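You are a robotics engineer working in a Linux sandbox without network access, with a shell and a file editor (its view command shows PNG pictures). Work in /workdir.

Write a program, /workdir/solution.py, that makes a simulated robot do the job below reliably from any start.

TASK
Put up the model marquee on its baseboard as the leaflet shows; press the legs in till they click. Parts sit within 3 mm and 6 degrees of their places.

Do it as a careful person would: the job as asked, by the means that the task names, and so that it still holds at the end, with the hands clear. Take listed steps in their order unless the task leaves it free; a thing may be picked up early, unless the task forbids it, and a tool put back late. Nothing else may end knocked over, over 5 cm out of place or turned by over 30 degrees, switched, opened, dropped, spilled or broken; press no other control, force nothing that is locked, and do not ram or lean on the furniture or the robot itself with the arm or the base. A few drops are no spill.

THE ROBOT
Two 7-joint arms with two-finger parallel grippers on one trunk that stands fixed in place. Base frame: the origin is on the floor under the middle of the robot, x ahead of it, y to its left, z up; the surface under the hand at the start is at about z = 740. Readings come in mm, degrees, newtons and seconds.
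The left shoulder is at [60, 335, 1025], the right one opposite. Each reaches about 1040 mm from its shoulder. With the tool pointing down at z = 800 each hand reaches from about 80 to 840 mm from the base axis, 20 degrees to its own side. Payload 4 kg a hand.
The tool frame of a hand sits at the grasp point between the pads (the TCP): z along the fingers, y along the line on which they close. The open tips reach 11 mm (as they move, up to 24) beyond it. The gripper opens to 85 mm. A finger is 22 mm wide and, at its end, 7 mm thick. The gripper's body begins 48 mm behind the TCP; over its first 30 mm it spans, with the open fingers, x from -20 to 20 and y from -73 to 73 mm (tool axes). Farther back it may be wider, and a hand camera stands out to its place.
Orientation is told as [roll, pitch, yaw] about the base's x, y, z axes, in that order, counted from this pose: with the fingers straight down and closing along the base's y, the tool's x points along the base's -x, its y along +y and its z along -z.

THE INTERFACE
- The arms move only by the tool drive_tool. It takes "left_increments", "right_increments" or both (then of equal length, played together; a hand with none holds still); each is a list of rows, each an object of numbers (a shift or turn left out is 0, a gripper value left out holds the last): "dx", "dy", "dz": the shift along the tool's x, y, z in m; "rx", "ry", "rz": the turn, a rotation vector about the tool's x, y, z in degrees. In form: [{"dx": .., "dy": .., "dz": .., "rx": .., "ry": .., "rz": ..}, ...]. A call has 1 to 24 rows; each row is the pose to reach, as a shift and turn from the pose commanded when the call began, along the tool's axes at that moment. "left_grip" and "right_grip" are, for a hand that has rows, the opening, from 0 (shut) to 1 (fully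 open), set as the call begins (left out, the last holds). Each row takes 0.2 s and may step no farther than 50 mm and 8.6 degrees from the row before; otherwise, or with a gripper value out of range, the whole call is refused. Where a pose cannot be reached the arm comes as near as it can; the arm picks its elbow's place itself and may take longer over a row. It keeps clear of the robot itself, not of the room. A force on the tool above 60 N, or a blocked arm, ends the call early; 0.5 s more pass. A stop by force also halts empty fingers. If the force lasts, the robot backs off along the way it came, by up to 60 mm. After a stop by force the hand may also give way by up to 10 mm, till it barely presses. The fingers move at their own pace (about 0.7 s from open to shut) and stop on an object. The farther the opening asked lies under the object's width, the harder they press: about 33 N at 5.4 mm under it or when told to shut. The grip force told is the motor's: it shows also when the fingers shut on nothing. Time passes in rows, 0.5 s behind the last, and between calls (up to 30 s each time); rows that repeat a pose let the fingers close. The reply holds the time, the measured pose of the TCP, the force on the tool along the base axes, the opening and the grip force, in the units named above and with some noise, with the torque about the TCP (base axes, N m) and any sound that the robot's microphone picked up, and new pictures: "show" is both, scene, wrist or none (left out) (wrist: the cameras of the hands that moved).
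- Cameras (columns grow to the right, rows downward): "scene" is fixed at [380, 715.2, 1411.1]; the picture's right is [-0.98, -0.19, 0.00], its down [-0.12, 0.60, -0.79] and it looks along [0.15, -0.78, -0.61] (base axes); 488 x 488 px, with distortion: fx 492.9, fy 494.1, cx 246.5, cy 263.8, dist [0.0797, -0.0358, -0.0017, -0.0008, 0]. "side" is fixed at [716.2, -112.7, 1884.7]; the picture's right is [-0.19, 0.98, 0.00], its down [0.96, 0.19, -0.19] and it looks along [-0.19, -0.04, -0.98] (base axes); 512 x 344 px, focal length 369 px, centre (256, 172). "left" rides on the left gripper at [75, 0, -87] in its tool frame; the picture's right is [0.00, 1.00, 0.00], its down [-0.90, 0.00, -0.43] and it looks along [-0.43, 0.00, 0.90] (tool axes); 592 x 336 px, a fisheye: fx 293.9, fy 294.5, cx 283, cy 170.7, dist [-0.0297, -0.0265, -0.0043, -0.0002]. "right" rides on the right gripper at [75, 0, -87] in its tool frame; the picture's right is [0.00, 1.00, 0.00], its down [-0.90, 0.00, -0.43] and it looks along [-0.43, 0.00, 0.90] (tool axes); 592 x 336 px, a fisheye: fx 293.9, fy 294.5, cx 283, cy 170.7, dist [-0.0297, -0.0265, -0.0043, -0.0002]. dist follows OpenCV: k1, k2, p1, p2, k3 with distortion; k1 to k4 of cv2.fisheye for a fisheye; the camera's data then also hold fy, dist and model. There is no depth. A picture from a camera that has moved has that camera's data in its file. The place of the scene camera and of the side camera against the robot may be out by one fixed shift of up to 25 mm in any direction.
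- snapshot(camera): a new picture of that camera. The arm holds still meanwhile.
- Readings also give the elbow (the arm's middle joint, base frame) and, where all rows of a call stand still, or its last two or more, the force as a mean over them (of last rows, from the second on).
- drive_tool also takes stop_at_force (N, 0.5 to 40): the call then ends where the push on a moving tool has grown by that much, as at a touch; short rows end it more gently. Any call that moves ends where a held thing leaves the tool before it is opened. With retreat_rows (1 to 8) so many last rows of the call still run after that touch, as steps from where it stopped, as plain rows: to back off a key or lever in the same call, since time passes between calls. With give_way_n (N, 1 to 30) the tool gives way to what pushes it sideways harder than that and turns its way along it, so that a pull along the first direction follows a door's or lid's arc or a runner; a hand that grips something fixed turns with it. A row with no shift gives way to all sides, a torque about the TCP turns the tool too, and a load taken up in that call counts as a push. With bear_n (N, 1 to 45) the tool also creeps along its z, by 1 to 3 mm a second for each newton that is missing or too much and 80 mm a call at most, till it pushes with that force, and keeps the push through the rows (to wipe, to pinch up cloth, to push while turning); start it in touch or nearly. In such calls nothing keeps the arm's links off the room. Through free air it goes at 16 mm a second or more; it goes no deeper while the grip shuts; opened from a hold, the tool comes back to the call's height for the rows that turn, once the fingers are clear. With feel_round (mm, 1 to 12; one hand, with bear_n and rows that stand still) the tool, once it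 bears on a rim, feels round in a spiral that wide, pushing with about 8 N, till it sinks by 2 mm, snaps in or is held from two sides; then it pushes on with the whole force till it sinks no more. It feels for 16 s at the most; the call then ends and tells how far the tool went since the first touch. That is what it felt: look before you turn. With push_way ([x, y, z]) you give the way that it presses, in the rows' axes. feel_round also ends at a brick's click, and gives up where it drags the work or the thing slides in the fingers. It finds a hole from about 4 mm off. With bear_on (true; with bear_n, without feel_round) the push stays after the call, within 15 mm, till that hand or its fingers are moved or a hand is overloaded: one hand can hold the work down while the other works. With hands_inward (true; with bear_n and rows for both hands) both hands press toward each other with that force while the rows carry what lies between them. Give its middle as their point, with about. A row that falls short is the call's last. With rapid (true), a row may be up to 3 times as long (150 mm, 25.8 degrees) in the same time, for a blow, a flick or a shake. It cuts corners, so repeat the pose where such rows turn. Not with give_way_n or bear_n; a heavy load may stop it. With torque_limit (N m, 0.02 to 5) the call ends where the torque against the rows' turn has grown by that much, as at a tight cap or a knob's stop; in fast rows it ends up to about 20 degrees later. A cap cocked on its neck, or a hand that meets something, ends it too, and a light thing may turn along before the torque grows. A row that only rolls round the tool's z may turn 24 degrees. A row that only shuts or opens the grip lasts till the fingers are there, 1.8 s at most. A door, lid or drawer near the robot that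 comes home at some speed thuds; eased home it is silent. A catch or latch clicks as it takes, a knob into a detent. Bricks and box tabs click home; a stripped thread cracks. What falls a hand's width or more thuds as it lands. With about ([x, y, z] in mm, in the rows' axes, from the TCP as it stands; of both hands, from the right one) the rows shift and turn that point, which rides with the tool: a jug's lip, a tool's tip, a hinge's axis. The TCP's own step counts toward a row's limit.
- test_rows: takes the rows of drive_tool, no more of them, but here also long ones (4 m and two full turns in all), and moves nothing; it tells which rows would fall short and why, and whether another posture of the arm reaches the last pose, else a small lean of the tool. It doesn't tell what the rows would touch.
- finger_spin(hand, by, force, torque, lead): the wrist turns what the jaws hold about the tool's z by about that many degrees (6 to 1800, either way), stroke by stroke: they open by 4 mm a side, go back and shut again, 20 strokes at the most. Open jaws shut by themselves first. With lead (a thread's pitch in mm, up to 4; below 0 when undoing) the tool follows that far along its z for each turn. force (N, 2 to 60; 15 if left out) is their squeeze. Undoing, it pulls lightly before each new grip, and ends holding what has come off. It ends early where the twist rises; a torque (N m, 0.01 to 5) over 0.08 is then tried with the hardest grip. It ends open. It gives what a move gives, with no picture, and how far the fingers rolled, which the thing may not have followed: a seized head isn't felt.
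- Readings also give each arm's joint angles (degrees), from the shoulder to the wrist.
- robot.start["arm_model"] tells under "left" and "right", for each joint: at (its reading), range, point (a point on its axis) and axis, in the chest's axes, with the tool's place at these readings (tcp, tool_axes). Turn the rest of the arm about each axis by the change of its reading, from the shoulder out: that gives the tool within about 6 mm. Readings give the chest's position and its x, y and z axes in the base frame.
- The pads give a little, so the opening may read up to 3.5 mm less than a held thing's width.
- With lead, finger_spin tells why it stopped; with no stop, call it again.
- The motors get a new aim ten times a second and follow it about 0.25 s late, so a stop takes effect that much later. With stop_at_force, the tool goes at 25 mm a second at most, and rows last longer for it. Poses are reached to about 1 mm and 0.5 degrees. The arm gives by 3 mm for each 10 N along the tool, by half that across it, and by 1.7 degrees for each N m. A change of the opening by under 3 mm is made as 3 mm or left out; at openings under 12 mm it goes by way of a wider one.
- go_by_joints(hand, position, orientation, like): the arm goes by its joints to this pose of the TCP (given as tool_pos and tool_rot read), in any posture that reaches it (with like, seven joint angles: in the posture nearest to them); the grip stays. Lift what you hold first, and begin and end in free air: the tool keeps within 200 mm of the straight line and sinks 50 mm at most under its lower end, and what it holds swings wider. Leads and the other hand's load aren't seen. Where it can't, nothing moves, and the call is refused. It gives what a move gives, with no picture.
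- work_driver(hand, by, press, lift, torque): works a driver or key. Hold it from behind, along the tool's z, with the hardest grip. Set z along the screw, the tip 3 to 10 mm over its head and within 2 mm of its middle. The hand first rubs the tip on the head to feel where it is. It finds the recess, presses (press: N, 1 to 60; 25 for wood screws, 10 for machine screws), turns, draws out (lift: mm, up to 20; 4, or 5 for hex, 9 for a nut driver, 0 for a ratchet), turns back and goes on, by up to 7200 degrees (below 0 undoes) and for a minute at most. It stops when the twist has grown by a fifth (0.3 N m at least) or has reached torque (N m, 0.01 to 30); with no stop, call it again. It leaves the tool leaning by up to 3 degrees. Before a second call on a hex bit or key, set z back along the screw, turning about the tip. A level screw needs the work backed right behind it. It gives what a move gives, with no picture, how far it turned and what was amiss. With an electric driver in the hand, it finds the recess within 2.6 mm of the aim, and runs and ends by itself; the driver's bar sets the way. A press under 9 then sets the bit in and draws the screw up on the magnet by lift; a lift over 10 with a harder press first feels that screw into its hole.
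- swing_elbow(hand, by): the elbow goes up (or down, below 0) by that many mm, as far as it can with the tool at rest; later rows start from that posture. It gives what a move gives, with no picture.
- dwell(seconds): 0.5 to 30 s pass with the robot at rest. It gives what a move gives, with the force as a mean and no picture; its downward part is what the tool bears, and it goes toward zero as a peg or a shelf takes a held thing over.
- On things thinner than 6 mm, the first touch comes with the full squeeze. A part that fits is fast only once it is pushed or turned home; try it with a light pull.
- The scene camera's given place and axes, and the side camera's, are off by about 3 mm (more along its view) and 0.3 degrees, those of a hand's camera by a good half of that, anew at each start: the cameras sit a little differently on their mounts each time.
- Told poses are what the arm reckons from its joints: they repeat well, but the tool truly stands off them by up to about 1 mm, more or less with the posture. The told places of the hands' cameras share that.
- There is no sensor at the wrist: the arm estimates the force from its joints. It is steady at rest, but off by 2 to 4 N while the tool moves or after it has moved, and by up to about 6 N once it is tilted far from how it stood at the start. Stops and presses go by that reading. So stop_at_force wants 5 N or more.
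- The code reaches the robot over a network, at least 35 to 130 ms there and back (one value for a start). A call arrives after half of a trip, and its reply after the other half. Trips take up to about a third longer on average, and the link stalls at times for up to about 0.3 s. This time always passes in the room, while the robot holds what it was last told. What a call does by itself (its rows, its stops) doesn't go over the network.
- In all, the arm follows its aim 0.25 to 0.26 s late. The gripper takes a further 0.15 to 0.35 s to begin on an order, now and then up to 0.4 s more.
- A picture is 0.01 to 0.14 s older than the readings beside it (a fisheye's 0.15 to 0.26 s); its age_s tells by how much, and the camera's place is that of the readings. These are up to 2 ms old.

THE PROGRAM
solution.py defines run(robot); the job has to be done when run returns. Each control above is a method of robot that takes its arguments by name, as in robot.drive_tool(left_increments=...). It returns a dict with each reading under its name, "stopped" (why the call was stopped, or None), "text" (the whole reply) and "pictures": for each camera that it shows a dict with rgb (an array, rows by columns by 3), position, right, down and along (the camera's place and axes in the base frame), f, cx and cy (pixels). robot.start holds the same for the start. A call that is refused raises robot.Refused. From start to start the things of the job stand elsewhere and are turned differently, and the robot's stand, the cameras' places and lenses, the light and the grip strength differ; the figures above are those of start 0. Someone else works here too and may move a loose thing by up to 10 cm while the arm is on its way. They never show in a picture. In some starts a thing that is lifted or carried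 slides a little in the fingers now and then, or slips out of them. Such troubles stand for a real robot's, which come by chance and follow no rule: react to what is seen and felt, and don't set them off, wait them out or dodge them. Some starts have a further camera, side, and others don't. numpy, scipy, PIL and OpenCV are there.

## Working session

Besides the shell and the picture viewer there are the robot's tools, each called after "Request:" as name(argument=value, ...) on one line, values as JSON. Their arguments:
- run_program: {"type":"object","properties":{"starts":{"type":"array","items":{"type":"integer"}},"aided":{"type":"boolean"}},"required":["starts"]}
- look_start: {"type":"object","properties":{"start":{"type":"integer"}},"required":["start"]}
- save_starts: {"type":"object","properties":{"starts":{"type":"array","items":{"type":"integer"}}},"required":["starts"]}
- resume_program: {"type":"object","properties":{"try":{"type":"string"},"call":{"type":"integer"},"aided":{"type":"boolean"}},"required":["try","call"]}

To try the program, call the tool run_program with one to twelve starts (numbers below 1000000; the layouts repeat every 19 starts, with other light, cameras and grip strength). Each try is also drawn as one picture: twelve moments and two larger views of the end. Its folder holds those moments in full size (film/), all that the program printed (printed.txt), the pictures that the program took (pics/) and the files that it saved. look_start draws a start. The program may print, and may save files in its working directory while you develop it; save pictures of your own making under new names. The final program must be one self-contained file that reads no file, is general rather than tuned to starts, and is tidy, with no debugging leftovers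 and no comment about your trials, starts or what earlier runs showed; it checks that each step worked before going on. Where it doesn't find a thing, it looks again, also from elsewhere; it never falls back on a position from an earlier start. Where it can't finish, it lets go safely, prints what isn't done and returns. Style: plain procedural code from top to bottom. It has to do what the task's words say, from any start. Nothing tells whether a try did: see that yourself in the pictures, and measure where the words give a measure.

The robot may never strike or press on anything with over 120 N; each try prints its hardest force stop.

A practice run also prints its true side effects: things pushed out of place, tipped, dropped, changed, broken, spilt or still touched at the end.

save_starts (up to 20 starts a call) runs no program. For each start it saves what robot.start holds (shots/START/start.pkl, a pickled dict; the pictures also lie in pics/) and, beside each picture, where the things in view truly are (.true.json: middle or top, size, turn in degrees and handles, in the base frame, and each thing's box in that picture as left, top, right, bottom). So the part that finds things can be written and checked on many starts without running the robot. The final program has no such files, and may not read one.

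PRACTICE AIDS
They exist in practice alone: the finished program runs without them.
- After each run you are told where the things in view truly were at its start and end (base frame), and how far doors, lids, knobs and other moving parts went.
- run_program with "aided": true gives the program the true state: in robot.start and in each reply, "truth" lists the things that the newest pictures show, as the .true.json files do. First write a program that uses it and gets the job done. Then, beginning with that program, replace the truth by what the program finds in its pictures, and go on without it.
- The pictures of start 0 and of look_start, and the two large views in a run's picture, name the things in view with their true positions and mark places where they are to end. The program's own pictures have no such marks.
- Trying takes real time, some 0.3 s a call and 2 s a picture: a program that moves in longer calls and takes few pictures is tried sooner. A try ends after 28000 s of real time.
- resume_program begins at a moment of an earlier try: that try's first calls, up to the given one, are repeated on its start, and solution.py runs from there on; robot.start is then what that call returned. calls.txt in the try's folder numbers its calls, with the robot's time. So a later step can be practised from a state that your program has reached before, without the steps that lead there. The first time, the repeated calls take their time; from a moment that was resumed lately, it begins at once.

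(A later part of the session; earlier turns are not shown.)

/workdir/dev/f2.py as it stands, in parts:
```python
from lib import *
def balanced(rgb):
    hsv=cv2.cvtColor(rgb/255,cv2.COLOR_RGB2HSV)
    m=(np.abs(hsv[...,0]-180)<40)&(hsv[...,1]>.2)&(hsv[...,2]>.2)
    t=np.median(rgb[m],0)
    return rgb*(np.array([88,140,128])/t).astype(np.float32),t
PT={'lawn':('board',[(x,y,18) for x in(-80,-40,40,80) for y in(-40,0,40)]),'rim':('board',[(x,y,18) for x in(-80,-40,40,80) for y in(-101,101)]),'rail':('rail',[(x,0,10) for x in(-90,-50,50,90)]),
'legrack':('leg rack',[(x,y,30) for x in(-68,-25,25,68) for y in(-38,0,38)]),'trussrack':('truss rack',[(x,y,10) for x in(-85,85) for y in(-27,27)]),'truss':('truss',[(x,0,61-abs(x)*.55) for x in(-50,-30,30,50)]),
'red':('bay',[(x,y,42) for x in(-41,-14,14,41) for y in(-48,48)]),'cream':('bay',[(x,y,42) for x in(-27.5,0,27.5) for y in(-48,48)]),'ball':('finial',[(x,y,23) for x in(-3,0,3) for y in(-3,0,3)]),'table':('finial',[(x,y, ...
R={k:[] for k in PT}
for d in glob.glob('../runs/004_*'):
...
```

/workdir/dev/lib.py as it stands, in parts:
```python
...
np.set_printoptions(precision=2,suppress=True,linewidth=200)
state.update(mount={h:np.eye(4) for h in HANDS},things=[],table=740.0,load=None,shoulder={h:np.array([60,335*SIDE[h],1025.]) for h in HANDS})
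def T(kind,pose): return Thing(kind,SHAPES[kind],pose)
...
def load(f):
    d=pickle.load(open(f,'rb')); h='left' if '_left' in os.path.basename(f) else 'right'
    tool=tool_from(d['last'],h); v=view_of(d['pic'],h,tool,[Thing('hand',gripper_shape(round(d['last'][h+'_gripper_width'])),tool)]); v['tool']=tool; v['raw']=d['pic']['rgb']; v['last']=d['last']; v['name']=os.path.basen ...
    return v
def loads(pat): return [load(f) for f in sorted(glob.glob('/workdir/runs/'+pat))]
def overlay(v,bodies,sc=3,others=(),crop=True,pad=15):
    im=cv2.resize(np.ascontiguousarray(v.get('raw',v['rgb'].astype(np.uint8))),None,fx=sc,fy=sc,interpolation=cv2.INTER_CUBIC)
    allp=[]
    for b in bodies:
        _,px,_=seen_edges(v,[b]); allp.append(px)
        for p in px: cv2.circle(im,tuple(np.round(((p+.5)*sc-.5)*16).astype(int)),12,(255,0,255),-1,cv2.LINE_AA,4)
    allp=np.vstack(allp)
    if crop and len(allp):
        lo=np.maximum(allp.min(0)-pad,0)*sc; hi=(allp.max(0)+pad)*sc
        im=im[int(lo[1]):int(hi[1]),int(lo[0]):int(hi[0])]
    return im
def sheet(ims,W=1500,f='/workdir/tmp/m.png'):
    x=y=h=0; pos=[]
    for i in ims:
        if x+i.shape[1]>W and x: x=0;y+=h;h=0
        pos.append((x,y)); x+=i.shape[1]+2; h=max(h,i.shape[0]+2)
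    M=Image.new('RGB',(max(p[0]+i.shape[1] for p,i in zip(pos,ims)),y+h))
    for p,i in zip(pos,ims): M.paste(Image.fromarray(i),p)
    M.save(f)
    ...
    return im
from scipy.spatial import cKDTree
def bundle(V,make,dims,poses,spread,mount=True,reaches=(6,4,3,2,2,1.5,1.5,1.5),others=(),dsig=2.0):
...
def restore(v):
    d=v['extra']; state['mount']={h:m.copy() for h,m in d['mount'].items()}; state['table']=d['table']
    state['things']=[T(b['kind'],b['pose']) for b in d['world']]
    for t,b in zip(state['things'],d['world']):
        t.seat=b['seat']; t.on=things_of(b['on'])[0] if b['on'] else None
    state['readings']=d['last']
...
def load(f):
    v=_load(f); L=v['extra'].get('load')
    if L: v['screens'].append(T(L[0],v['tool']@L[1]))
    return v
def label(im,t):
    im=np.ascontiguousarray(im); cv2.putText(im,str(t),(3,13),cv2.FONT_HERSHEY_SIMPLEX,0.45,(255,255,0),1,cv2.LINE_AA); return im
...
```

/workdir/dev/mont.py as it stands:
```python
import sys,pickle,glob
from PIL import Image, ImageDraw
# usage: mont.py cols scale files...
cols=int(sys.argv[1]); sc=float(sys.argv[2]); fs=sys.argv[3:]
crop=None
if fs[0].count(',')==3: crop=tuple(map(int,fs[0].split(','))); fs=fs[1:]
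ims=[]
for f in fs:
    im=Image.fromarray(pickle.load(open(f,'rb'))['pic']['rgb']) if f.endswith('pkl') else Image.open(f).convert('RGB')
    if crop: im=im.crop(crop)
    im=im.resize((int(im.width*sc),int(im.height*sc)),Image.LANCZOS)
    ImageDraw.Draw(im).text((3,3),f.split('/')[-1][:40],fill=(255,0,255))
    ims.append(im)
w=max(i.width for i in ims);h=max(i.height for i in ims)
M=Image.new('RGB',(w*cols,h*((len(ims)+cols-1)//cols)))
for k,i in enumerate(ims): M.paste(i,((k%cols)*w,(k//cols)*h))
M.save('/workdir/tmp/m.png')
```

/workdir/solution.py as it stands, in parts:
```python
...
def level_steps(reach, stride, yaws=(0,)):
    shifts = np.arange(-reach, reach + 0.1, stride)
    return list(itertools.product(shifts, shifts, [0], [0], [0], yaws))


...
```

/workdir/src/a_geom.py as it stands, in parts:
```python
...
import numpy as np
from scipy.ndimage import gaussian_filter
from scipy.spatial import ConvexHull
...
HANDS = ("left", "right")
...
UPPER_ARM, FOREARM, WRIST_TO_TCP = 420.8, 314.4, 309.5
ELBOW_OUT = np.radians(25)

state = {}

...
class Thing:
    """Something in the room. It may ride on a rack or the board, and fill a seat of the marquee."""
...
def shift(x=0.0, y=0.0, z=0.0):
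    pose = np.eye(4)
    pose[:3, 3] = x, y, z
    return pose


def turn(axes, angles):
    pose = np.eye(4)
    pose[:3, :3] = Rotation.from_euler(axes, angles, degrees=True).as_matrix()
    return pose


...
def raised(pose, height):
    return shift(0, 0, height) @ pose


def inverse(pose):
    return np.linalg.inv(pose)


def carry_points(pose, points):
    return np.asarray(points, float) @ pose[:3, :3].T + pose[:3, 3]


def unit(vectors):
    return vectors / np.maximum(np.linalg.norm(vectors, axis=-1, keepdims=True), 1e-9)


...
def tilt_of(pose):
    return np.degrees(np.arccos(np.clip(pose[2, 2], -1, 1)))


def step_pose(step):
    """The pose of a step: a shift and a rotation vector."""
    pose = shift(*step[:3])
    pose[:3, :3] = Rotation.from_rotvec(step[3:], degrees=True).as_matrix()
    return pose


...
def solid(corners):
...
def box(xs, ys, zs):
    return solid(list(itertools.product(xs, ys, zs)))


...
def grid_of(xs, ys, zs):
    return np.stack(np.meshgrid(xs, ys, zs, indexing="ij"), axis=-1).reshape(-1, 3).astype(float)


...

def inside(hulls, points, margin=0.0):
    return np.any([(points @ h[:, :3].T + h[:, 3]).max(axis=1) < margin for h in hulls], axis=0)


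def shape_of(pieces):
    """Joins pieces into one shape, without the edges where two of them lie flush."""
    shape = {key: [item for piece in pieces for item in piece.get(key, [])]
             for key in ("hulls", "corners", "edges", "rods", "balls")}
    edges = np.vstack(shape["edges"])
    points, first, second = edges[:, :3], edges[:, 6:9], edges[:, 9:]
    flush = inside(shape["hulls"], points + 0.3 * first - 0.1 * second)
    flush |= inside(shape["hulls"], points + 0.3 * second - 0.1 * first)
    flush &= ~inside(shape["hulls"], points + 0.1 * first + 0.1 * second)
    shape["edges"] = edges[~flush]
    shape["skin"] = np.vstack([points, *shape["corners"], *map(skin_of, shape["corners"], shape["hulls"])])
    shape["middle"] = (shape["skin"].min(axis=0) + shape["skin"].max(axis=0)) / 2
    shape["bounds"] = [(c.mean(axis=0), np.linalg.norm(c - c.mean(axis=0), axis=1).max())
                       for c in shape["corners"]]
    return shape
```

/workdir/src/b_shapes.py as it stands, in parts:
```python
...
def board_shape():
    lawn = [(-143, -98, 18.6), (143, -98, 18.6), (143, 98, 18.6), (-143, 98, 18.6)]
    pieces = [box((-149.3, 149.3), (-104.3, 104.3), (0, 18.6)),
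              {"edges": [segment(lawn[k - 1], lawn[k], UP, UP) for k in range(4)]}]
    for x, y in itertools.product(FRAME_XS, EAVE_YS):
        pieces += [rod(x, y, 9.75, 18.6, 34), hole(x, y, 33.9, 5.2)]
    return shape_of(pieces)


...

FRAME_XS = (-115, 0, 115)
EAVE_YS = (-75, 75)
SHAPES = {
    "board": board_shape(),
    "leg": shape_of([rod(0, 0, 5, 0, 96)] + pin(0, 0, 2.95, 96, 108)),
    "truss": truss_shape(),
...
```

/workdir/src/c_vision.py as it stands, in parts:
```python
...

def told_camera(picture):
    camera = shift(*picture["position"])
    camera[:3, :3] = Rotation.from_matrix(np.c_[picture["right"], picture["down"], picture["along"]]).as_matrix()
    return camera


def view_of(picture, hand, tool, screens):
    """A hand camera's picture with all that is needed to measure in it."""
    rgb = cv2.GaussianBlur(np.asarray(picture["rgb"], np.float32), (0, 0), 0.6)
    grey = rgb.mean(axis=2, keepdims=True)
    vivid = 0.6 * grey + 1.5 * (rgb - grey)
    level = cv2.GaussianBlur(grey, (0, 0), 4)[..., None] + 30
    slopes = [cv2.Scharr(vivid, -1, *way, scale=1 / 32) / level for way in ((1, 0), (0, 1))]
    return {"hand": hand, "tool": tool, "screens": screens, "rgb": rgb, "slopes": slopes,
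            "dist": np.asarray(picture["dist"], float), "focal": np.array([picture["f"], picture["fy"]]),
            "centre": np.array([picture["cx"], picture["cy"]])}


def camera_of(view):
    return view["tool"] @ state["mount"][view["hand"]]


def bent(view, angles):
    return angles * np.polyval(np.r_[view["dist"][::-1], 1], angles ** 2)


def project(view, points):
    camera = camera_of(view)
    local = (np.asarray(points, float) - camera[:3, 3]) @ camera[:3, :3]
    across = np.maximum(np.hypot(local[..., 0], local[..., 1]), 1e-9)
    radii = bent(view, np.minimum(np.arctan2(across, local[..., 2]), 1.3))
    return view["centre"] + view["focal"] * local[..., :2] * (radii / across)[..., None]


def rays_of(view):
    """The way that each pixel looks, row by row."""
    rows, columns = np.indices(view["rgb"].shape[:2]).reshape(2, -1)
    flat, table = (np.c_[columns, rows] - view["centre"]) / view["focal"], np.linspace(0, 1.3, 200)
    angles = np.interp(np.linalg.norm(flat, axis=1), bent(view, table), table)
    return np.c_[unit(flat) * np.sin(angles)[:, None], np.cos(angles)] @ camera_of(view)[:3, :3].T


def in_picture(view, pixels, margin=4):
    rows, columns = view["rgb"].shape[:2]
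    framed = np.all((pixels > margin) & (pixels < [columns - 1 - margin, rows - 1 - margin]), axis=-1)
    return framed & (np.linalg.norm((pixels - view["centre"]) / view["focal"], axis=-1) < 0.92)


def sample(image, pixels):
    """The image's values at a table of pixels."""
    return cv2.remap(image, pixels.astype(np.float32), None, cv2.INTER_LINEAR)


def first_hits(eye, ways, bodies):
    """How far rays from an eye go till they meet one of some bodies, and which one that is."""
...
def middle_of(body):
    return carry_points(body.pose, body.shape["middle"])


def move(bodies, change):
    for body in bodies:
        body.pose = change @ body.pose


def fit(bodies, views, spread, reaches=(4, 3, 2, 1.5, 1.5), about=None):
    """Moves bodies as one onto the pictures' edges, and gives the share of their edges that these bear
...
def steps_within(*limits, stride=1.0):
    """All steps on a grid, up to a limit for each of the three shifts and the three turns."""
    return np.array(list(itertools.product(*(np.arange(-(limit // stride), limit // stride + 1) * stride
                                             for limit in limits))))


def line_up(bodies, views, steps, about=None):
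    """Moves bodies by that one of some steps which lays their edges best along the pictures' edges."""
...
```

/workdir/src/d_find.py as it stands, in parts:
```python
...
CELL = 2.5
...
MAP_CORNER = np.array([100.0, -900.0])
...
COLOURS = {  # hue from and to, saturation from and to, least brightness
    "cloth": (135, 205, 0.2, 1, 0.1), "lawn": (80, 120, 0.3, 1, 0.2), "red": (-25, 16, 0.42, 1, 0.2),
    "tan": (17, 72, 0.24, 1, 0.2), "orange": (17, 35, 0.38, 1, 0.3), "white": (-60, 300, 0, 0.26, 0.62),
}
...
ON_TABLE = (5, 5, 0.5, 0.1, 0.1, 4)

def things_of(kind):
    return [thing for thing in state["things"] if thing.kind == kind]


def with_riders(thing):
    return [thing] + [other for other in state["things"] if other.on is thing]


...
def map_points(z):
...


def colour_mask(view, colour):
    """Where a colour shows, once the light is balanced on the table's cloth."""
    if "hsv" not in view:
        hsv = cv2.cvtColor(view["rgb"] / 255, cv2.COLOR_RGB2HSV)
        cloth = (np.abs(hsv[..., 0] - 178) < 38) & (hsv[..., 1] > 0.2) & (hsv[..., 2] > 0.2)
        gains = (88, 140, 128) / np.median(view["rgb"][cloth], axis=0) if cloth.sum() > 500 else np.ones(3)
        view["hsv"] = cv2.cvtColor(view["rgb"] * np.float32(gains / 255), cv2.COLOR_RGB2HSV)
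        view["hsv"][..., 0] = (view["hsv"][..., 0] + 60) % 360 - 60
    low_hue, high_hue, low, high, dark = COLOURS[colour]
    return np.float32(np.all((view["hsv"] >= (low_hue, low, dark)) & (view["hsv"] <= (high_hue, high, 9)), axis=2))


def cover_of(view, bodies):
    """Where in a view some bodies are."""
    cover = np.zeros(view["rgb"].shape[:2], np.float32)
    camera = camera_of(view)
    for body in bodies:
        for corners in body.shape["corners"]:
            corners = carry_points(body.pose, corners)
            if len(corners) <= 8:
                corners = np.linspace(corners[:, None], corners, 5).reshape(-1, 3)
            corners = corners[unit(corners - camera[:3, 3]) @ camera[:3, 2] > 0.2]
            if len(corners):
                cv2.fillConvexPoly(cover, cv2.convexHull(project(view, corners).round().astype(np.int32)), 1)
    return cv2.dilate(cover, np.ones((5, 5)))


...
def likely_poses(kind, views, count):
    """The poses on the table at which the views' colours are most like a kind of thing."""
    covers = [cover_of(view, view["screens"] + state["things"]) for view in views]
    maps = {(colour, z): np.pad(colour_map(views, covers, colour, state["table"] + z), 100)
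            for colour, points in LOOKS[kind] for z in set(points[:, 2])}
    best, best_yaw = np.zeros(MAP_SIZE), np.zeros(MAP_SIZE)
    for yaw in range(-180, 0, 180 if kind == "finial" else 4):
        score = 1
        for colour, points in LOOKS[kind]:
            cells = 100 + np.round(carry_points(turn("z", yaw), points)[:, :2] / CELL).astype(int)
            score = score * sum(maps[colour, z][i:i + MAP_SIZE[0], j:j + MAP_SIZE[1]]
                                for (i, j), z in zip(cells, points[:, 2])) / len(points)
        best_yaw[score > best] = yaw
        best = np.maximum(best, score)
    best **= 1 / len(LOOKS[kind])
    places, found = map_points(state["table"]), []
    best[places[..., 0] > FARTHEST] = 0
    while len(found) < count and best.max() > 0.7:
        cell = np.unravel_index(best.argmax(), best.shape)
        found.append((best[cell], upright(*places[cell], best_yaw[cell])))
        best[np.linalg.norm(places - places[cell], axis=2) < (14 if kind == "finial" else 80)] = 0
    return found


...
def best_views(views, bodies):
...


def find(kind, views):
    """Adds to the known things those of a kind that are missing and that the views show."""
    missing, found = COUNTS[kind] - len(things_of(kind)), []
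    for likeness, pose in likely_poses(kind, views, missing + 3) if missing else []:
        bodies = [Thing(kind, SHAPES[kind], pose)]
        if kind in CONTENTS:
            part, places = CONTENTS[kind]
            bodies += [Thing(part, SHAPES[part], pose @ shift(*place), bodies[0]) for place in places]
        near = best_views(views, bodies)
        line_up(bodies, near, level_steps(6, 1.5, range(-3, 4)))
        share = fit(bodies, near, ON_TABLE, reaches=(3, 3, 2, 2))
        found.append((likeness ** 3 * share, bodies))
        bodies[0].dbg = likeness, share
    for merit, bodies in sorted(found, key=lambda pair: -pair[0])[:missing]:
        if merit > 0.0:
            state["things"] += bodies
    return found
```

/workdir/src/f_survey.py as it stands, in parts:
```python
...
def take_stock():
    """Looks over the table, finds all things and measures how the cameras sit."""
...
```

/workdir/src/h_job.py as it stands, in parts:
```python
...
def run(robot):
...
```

```bash
cd /workdir && python3 - <<'E'
import re
p='src/d_find.py'; s=open(p).read()
s=s.replace("line_up(bodies, near, level_steps(6, 1.5, range(-3, 4)))","line_up(bodies, near, steps_within(6, 6, 0, 0, 0, 3, stride=1.5))")
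open(p,'w').write(s)
E
cat > dev/k1.py <<'E'
from lib import *
import matplotlib; matplotlib.use('Agg')
import matplotlib.pyplot as plt
E
python3 -c "import matplotlib" ; ls runs/007_start2/*.pkl | tail -5; ls runs/008_start11/*.pkl | tail -4; python3 - <<'E'
import pickle,glob
f=sorted(glob.glob('/workdir/runs/007_start2/*.pkl'))[-1]
d=pickle.load(open(f,'rb'))
for t in d['truth']:
    if 'leg' in t['name']: print(t)
print(d['pic'].keys())
E
python3 dev/mont.py 3 0.85 runs/008_start6/s000[469]*.pkl runs/008_start6/s001[159]*.pkl runs/008_start6/s002[37]*.pkl runs/008_start6/s0035*.pkl
```

```text
runs/007_start2/s0044_left_put-run.pkl
runs/007_start2/s0051_left_put-run.pkl
runs/007_start2/s0053_left_pick-run.pkl
runs/007_start2/s0055_left_pick-run.pkl
runs/007_start2/s0059_left_run-module.pkl
runs/008_start11/s0117_right_pick-run.pkl
runs/008_start11/s0120_right_run-module.pkl
runs/008_start11/s0123_right_look_at-run.pkl
runs/008_start11/s0125_right_look_at-run.pkl
{'name': 'marquee leg', 'centre': [313.0, 241.0, 800.0], 'size': [10.0, 10.0, 108.0], 'yaw': -67.0, 'tilt': 0, 'foot_top_z': [746.0, 854.0]}
{'name': 'marquee leg', 'centre': [332.0, 195.0, 800.0], 'size': [10.0, 10.0, 108.0], 'yaw': -67.0, 'tilt': 0, 'foot_top_z': [746.0, 854.0]}
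{'name': 'marquee leg', 'centre': [605.0, 69.0, 812.0], 'size': [10.0, 10.0, 108.0], 'yaw': -48.0, 'tilt': 0, 'foot_top_z': [758.0, 866.0]}
{'name': 'marquee leg', 'centre': [267.0, 221.0, 800.0], 'size': [10.0, 10.0, 108.0], 'yaw': -67.0, 'tilt': 0, 'foot_top_z': [746.0, 854.0]}
dict_keys(['position', 'right', 'down', 'along', 'f', 'cx', 'cy', 'fy', 'dist', 'model', 'age_s', 'rgb'])Traceback (most recent call last):
  File "<string>", line 1, in <module>
    import matplotlib
ModuleNotFoundError: No module named 'matplotlib'
```

View /workdir/tmp/m.png

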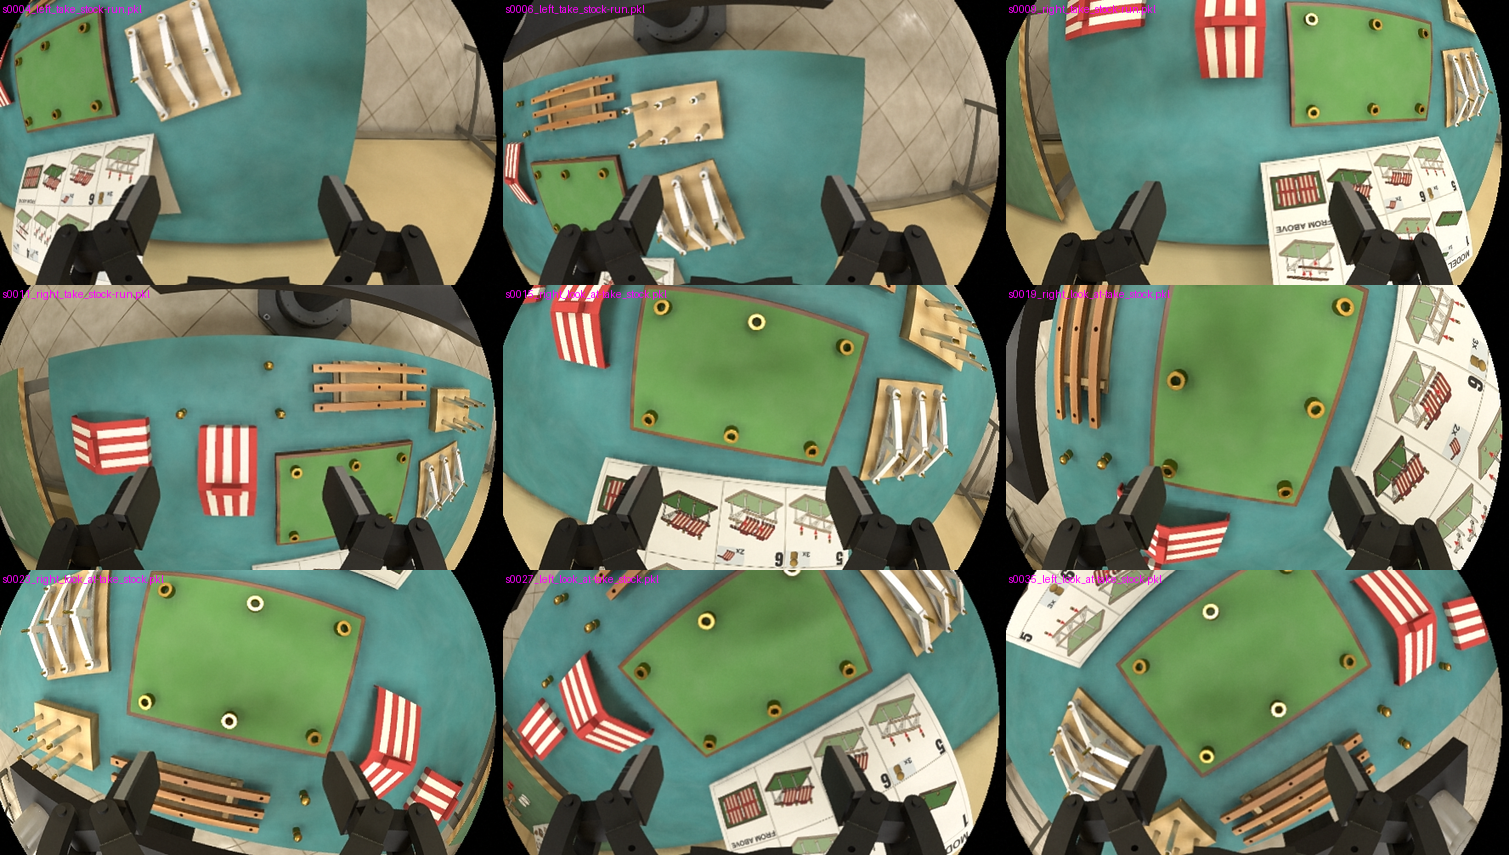

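```bash
cd /workdir && rm dev/k1.py && cp -r src tmp/src_old && python3 - <<'E'
p='src/a_geom.py'; s=open(p).read()
s=s.replace('''def inside(hulls, points, margin=0.0):''','''def core_of(shape):
    """Points spread at random through a shape, a little under its skin."""
    points = CHANCE.uniform(shape["skin"].min(axis=0), shape["skin"].max(axis=0), (20000, 3))
    return points[inside(shape["hulls"], points, -0.8)][:600]


def inside(hulls, points, margin=0.0):''')
s=s.replace('''    shape["middle"] =''','''    shape["core"] = core_of(shape)
    shape["middle"] =''')
s=s.replace('''ELBOW_OUT = np.radians(25)
''','''ELBOW_OUT = np.radians(25)
CHANCE = np.random.default_rng(0)
''')
open(p,'w').write(s)

p='src/b_shapes.py'; s=open(p).read()
s=s.replace('''FRAME_XS = (-115, 0, 115)''','''def table_shape(corners):
    return shape_of([solid([(x, y, z) for x, y in corners for z in (-5, 0)])])


FRAME_XS = (-115, 0, 115)''')
s=s.replace('''EAVE_YS = (-75, 75)
''','''EAVE_YS = (-75, 75)
LAWN_Z = 18.6
ROUND = ("leg", "finial")
''')
s=s.replace('''    lawn = [(-143, -98, 18.6), (143, -98, 18.6), (143, 98, 18.6), (-143, 98, 18.6)]
    pieces = [box((-149.3, 149.3), (-104.3, 104.3), (0, 18.6)),''','''    lawn = [(-143, -98, LAWN_Z), (143, -98, LAWN_Z), (143, 98, LAWN_Z), (-143, 98, LAWN_Z)]
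    pieces = [box((-149.3, 149.3), (-104.3, 104.3), (0, LAWN_Z)),''').replace("9.75, 18.6, 34","9.75, LAWN_Z, 34")
open(p,'w').write(s)

p='src/c_vision.py'; s=open(p).read()
a=s.index('def rays_of'); b=s.index('def in_picture'); s=s[:a]+s[b:]
a=s.index('def bent'); b=s.index('def project'); s=s[:a]+s[b:]
s=s.replace('''    radii = bent(view, np.minimum(np.arctan2(across, local[..., 2]), 1.3))
''','''    angles = np.minimum(np.arctan2(across, local[..., 2]), 1.3)
    radii = angles * np.polyval(np.r_[view["dist"][::-1], 1], angles ** 2)
''')
s=s.replace('''def view_of(picture''','''def balanced(rgb):
    """A picture from 0 to about 1, with its light balanced on the table's cloth."""
    hsv = cv2.cvtColor(rgb / 255, cv2.COLOR_RGB2HSV)
    cloth = (np.abs(hsv[..., 0] - 178) < 38) & (hsv[..., 1] > 0.2) & (hsv[..., 2] > 0.2)
    gains = CLOTH_RGB / np.median(rgb[cloth], axis=0) if cloth.sum() > 500 else np.ones(3)
    return rgb * np.float32(gains / 255)


def view_of(picture''')
s=s.replace('"rgb": rgb, "slopes"','"rgb": balanced(rgb), "slopes"')
s=s.replace('''def told_camera''','''CLOTH_RGB = np.array([88, 140, 128])


def told_camera''')
open(p,'w').write(s)

p='src/d_find.py'; s=open(p).read()
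a=s.index('def colour_mask'); b=s.index('def cover_of')
s=s[:a]+'''def colour_mask(view, colour):
    hsv = cv2.cvtColor(view["rgb"], cv2.COLOR_RGB2HSV)
    hsv[..., 0] = (hsv[..., 0] + 60) % 360 - 60
    low_hue, high_hue, low, high, dark = COLOURS[colour]
    return np.float32(cv2.inRange(hsv, (low_hue, low, dark), (high_hue, high, 9)) > 0)


'''+s[b:]
s=s.replace('state["table"]','table_z()')
s=s.replace('''def things_of(kind):''','''def table_z():
    return state["table"].pose[2, 3]


def things_of(kind):''')
s=s.replace('''        bodies[0].dbg = likeness, share
''','').replace('''        if merit > 0.0:
            state["things"] += bodies
    return found
''','''        if merit > 0.12:
            state["things"] += bodies


def find_table(views):
    """Takes the table's outline from the largest stretch of cloth."""
    points = map_points(table_z())
    cloth = sum(in_picture(view, project(view, points)) * sample(colour_mask(view, "cloth"), project(view, points))
                for view in views)
    cloth = cv2.morphologyEx(np.uint8(cloth > 0.5), cv2.MORPH_OPEN, np.ones((13, 13)))
    border = max(cv2.findContours(cloth, cv2.RETR_EXTERNAL, cv2.CHAIN_APPROX_SIMPLE)[0], key=cv2.contourArea)
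    state["table"].shape = table_shape(MAP_CORNER + CELL * cv2.boxPoints(cv2.minAreaRect(border))[:, ::-1])
''')
open(p,'w').write(s)
E
cat > src/d_hunt.py <<'E'
# ---------------------------------------------------------------- finding what has fallen or been moved

PAINTS = {"leg": "truss", "leg rack": "truss rack", "rail rack": "truss rack"}  # kinds in another's colours
PALETTE = (40, 40, 16)
UNSEEN = 0.35
RESTS = {  # how a part can rest on a level surface, other than standing
    "leg": shift(54, 0, 5) @ turn("y", -90), "finial": shift(15, 0, 6.7) @ turn("y", -88),
    "truss": shift(0, 42, 7.4) @ turn("x", 91), "rail": shift(0, 5, 6.5) @ turn("x", 90),
    "bay": shift(40, 0, 48.2) @ turn("y", -90),
}
LEVEL, FREE = np.array([1, 1, 0, 0, 0, 1]), np.ones(6)


def paint_of(body):
    return PAINTS.get(body.kind, body.kind)


def colours_at(view, points):
    """The cells of the palette that a view shows in the way of some points."""
    columns, rows = project(view, points).round().astype(int).T
    red, green, blue = np.log(view["rgb"][rows, columns] + 0.05).T
    cells = np.array([20 + 14 * (red - green), 25 + 14 * (blue - green), 14 + 1.7 * (red + green + blue)])
    return np.ravel_multi_index(cells.astype(int), PALETTE, mode="clip")


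def learn_palettes(views):
    """Notes the colours in which the things show in this light."""
    bodies = state["things"] + [state["table"]]
    points = np.vstack([carry_points(body.pose, body.shape["core"]) for body in bodies])
    colours, paints = [], []
    for view in views:
        eye, seen = camera_of(view)[:3, 3], points[in_picture(view, project(view, points))]
        _, met = first_hits(eye, unit(seen - eye), bodies + view["screens"])
        colours.append(colours_at(view, seen))
        paints.append(np.array([paint_of(body) for body in bodies + view["screens"]])[met])
    colours, paints = np.concatenate(colours), np.concatenate(paints)
    for paint in {*map(paint_of, bodies), "hand"}:
        counts = np.bincount(colours[paints == paint], minlength=np.prod(PALETTE))
        state["palette"][paint] = gaussian_filter(counts.reshape(PALETTE) / (counts.sum() + 1), (0.8, 0.8, 1.2)).ravel()


def support(views, points, bodies):
    """From 0 to 1, how far the colours seen at some points speak for some bodies and not for what is behind."""
    own = np.max([state["palette"][paint_of(body)] for body in bodies], axis=0)
    votes = np.full((len(views), len(points)), UNSEEN, np.float32)
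    for view, vote in zip(views, votes):
        others = [body for body in view["screens"] + state["things"] + [state["table"]] if body not in bodies]
        eye, pixels = camera_of(view)[:3, 3], project(view, points)
        seen = np.flatnonzero(in_picture(view, pixels))
        _, first, back = np.unique(pixels[seen].round() @ (1, 10000), return_index=True, return_inverse=True)
        lengths, met = first_hits(eye, unit(points[seen[first]] - eye), others)
        colours = colours_at(view, points[seen[first]])
        behind = np.array([state["palette"][paint_of(body)] for body in others] + [own])[met, colours]
        odds = (own[colours] + 1e-5) / (own[colours] + behind + 3e-5)
        vote[seen] = np.where(np.linalg.norm(points[seen] - eye, axis=1) < lengths[back] + 1, odds[back], UNSEEN)
    return votes.mean(axis=0)


def core_points(bodies):
    return np.vstack([carry_points(body.pose, body.shape["core"][:120 if body is bodies[0] else 20])
                      for body in bodies])


def presence(bodies, views):
    return support(views, core_points(bodies), bodies).mean()


def climb(bodies, axes, volume, freedom):
    """Moves bodies to where they fill the most of a volume's support, by trial from many starts."""
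    about = shift(*middle_of(bodies[0]))
    points, corner, cell = core_points(bodies) - about[:3, 3], [axis[0] for axis in axes], axes[0][1] - axes[0][0]
    odds = volume.astype(float) ** 14
    if not freedom[2]:
        odds = odds * (np.abs(axes[2] - about[2, 3]) < cell) + 1e-30
    places = np.unravel_index(CHANCE.choice(odds.size, 1600, p=odds.ravel() / odds.sum()), odds.shape)
    steps = np.c_[corner + cell * np.transpose(places) - about[:3, 3], CHANCE.uniform(-180, 180, (1600, 3))]
    scores = np.zeros(len(steps))
    for size in np.geomspace(25, 0.7, 150):
        tries = (steps + size * CHANCE.normal(size=steps.shape) * CHANCE.random((len(steps), 1))) * freedom
        turns = Rotation.from_rotvec(tries[:, 3:], degrees=True).as_matrix()
        moved = points @ turns.transpose(0, 2, 1) + tries[:, None, :3] + about[:3, 3]
        filled = map_coordinates(volume, ((moved - corner) / cell).T, order=1).mean(axis=0)
        steps, scores = np.where((filled >= scores)[:, None], tries, steps), np.maximum(filled, scores)
        best = np.argsort(-scores)[:max(60, int(0.97 * len(steps)))]
        steps, scores = steps[best], scores[best]
    move(bodies, about @ step_pose(steps[0]) @ inverse(about))


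def about_middle(part, change):
    return part.pose @ shift(*part.shape["middle"]) @ change @ shift(*-part.shape["middle"])


def plainest_pose(part):
    """Of the poses in which a part looks the same, the one that is most level."""
    if part.kind == "rail" and part.pose[2, 2] < 0:
        return about_middle(part, turn("x", 180))
    if part.kind in ROUND:
        return part.pose @ turn("z", np.degrees(np.arctan2(part.pose[2, 1], part.pose[2, 0])))
    return part.pose


def hunt(bodies, views, centre):
    """Moves bodies to where some views around a point show them best. Gives the merit of that pose."""
    first = bodies[0]
    axes = [np.arange(-200, 200, 3.5) + centre[0], np.arange(-200, 200, 3.5) + centre[1],
            np.arange(table_z() - 1, centre[2] + 130, 3.5)]
    volume = support(views, grid_of(*axes), bodies).reshape([len(axis) for axis in axes])
    guesses, starts = [(first.pose, LEVEL)], [(first.pose, LEVEL)]
    if first.kind in RESTS:
        starts = [(raised(rest, table_z() + level), LEVEL) for rest in (np.eye(4), RESTS[first.kind])
                  for level in (0, LAWN_Z)] + [(np.eye(4), FREE)] * 3
    for pose, freedom in starts:
        move(bodies, pose @ inverse(first.pose))
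        climb(bodies, axes, volume, freedom)
        guesses.append((first.pose, freedom))
        if first.kind in ROUND and tilt_of(first.pose) > 1:
            guesses.append((about_middle(first, turn("x", 180)), freedom))
        if first.kind == "rail" and freedom is FREE:
            guesses += [(about_middle(first, turn("x", roll)), FREE) for roll in range(30, 180, 30)]
    results = []
    for pose, freedom in guesses:
        move(bodies, pose @ inverse(first.pose))
        share = fit(bodies, views, 0.5 + 4 * freedom, (5, 4, 3, 2, 2, 1.5)) if presence(bodies, views) > 0.4 else 0
        results.append((presence(bodies, views) * share * (0.9 if freedom is FREE else 1), first.pose))
    state["hunted"] = results
    merit, pose = max(results, key=lambda result: result[0])
    move(bodies, pose @ inverse(first.pose))
    first.pose = plainest_pose(first)
    return merit


E
sed -i 's/from scipy.ndimage import gaussian_filter/from scipy.ndimage import gaussian_filter, map_coordinates/' src/a_geom.py
python3 - <<'E'
p='/workdir/dev/lib.py'; s=open(p).read()
s=s.replace("table=740.0,load=None","table=Thing('table',table_shape([(200,-700),(200,700),(1000,700),(1000,-700)]),shift(0,0,740)),palette={},load=dict.fromkeys(HANDS)")
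s=s.replace("state['table']=d['table']","state['table'].pose=shift(0,0,d['table'])\n    if d.get('palette'): state['palette']=d['palette']\n    if 'outline' in d: state['table'].shape=table_shape(d['outline'])")
a=s.index('from scipy.spatial import cKDTree'); b=s.index('NOM='); s=s[:a]+s[b:]
s=s.replace("v.get('raw',v['rgb'].astype(np.uint8))","v['raw']")
open(p,'w').write(s)
E
cat > dev/k1.py <<'E'
from lib import *
def prep(s):
    S=loads(f'008_start{s}/s*take_stock-run.pkl'); V=loads(f'008_start{s}/s*look_at-take_stock.pkl'); restore(V[0])
    state['mount'],P=pickle.load(open(f'../tmp/cal{s}.pkl','rb')); b,=things_of('board'); b.pose=P; state['table'].pose=shift(0,0,P[2,3])
    for t in state['things']:
        if t.on is None and t is not b:
            B=with_riders(t); move(B,shift(0,0,table_z()-t.pose[2,3])); fit(B,best_views(S+V,B),ON_TABLE,(4,3,2,2))
    find_table(S); t0=time.time(); learn_palettes(S+V); print(s,'learn',round(time.time()-t0,1),state['table'].shape['corners'][0][::2,:2].round().tolist())
    return S,V
def evid(v,kind,skip=()):
    r,c=np.indices(v['rgb'].shape[:2]).reshape(2,-1); flat=(np.c_[c,r]-v['centre'])/v['focal']; tb=np.linspace(0,1.3,200)
    a=np.interp(np.linalg.norm(flat,axis=1),tb*np.polyval(np.r_[v['dist'][::-1],1],tb**2),tb); C=camera_of(v)
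    P=carry_points(C,20*np.c_[unit(flat)*np.sin(a)[:,None],np.cos(a)])
    return support([v],P,list(skip) or [T(kind,np.eye(4))]).reshape(v['rgb'].shape[:2])
if __name__=='__main__':
    S,V=prep(int(sys.argv[1])); ims=[]
    for v in (V[4],V[9]):
        ims.append(v['raw'])
        for k in ('leg','finial','rail','truss','bay'):
            ims.append(label(np.dstack([np.uint8(255*evid(v,k,things_of(k)))]*3),k))
    sheet([cv2.resize(i,None,fx=.8,fy=.8) for i in ims])
E
cd dev && OMP_NUM_THREADS=1 python3 k1.py 6
```

```text
6 learn 0.3 [[265.0, -722.0], [265.0, 522.0], [982.0, 522.0], [982.0, -722.0]]
```

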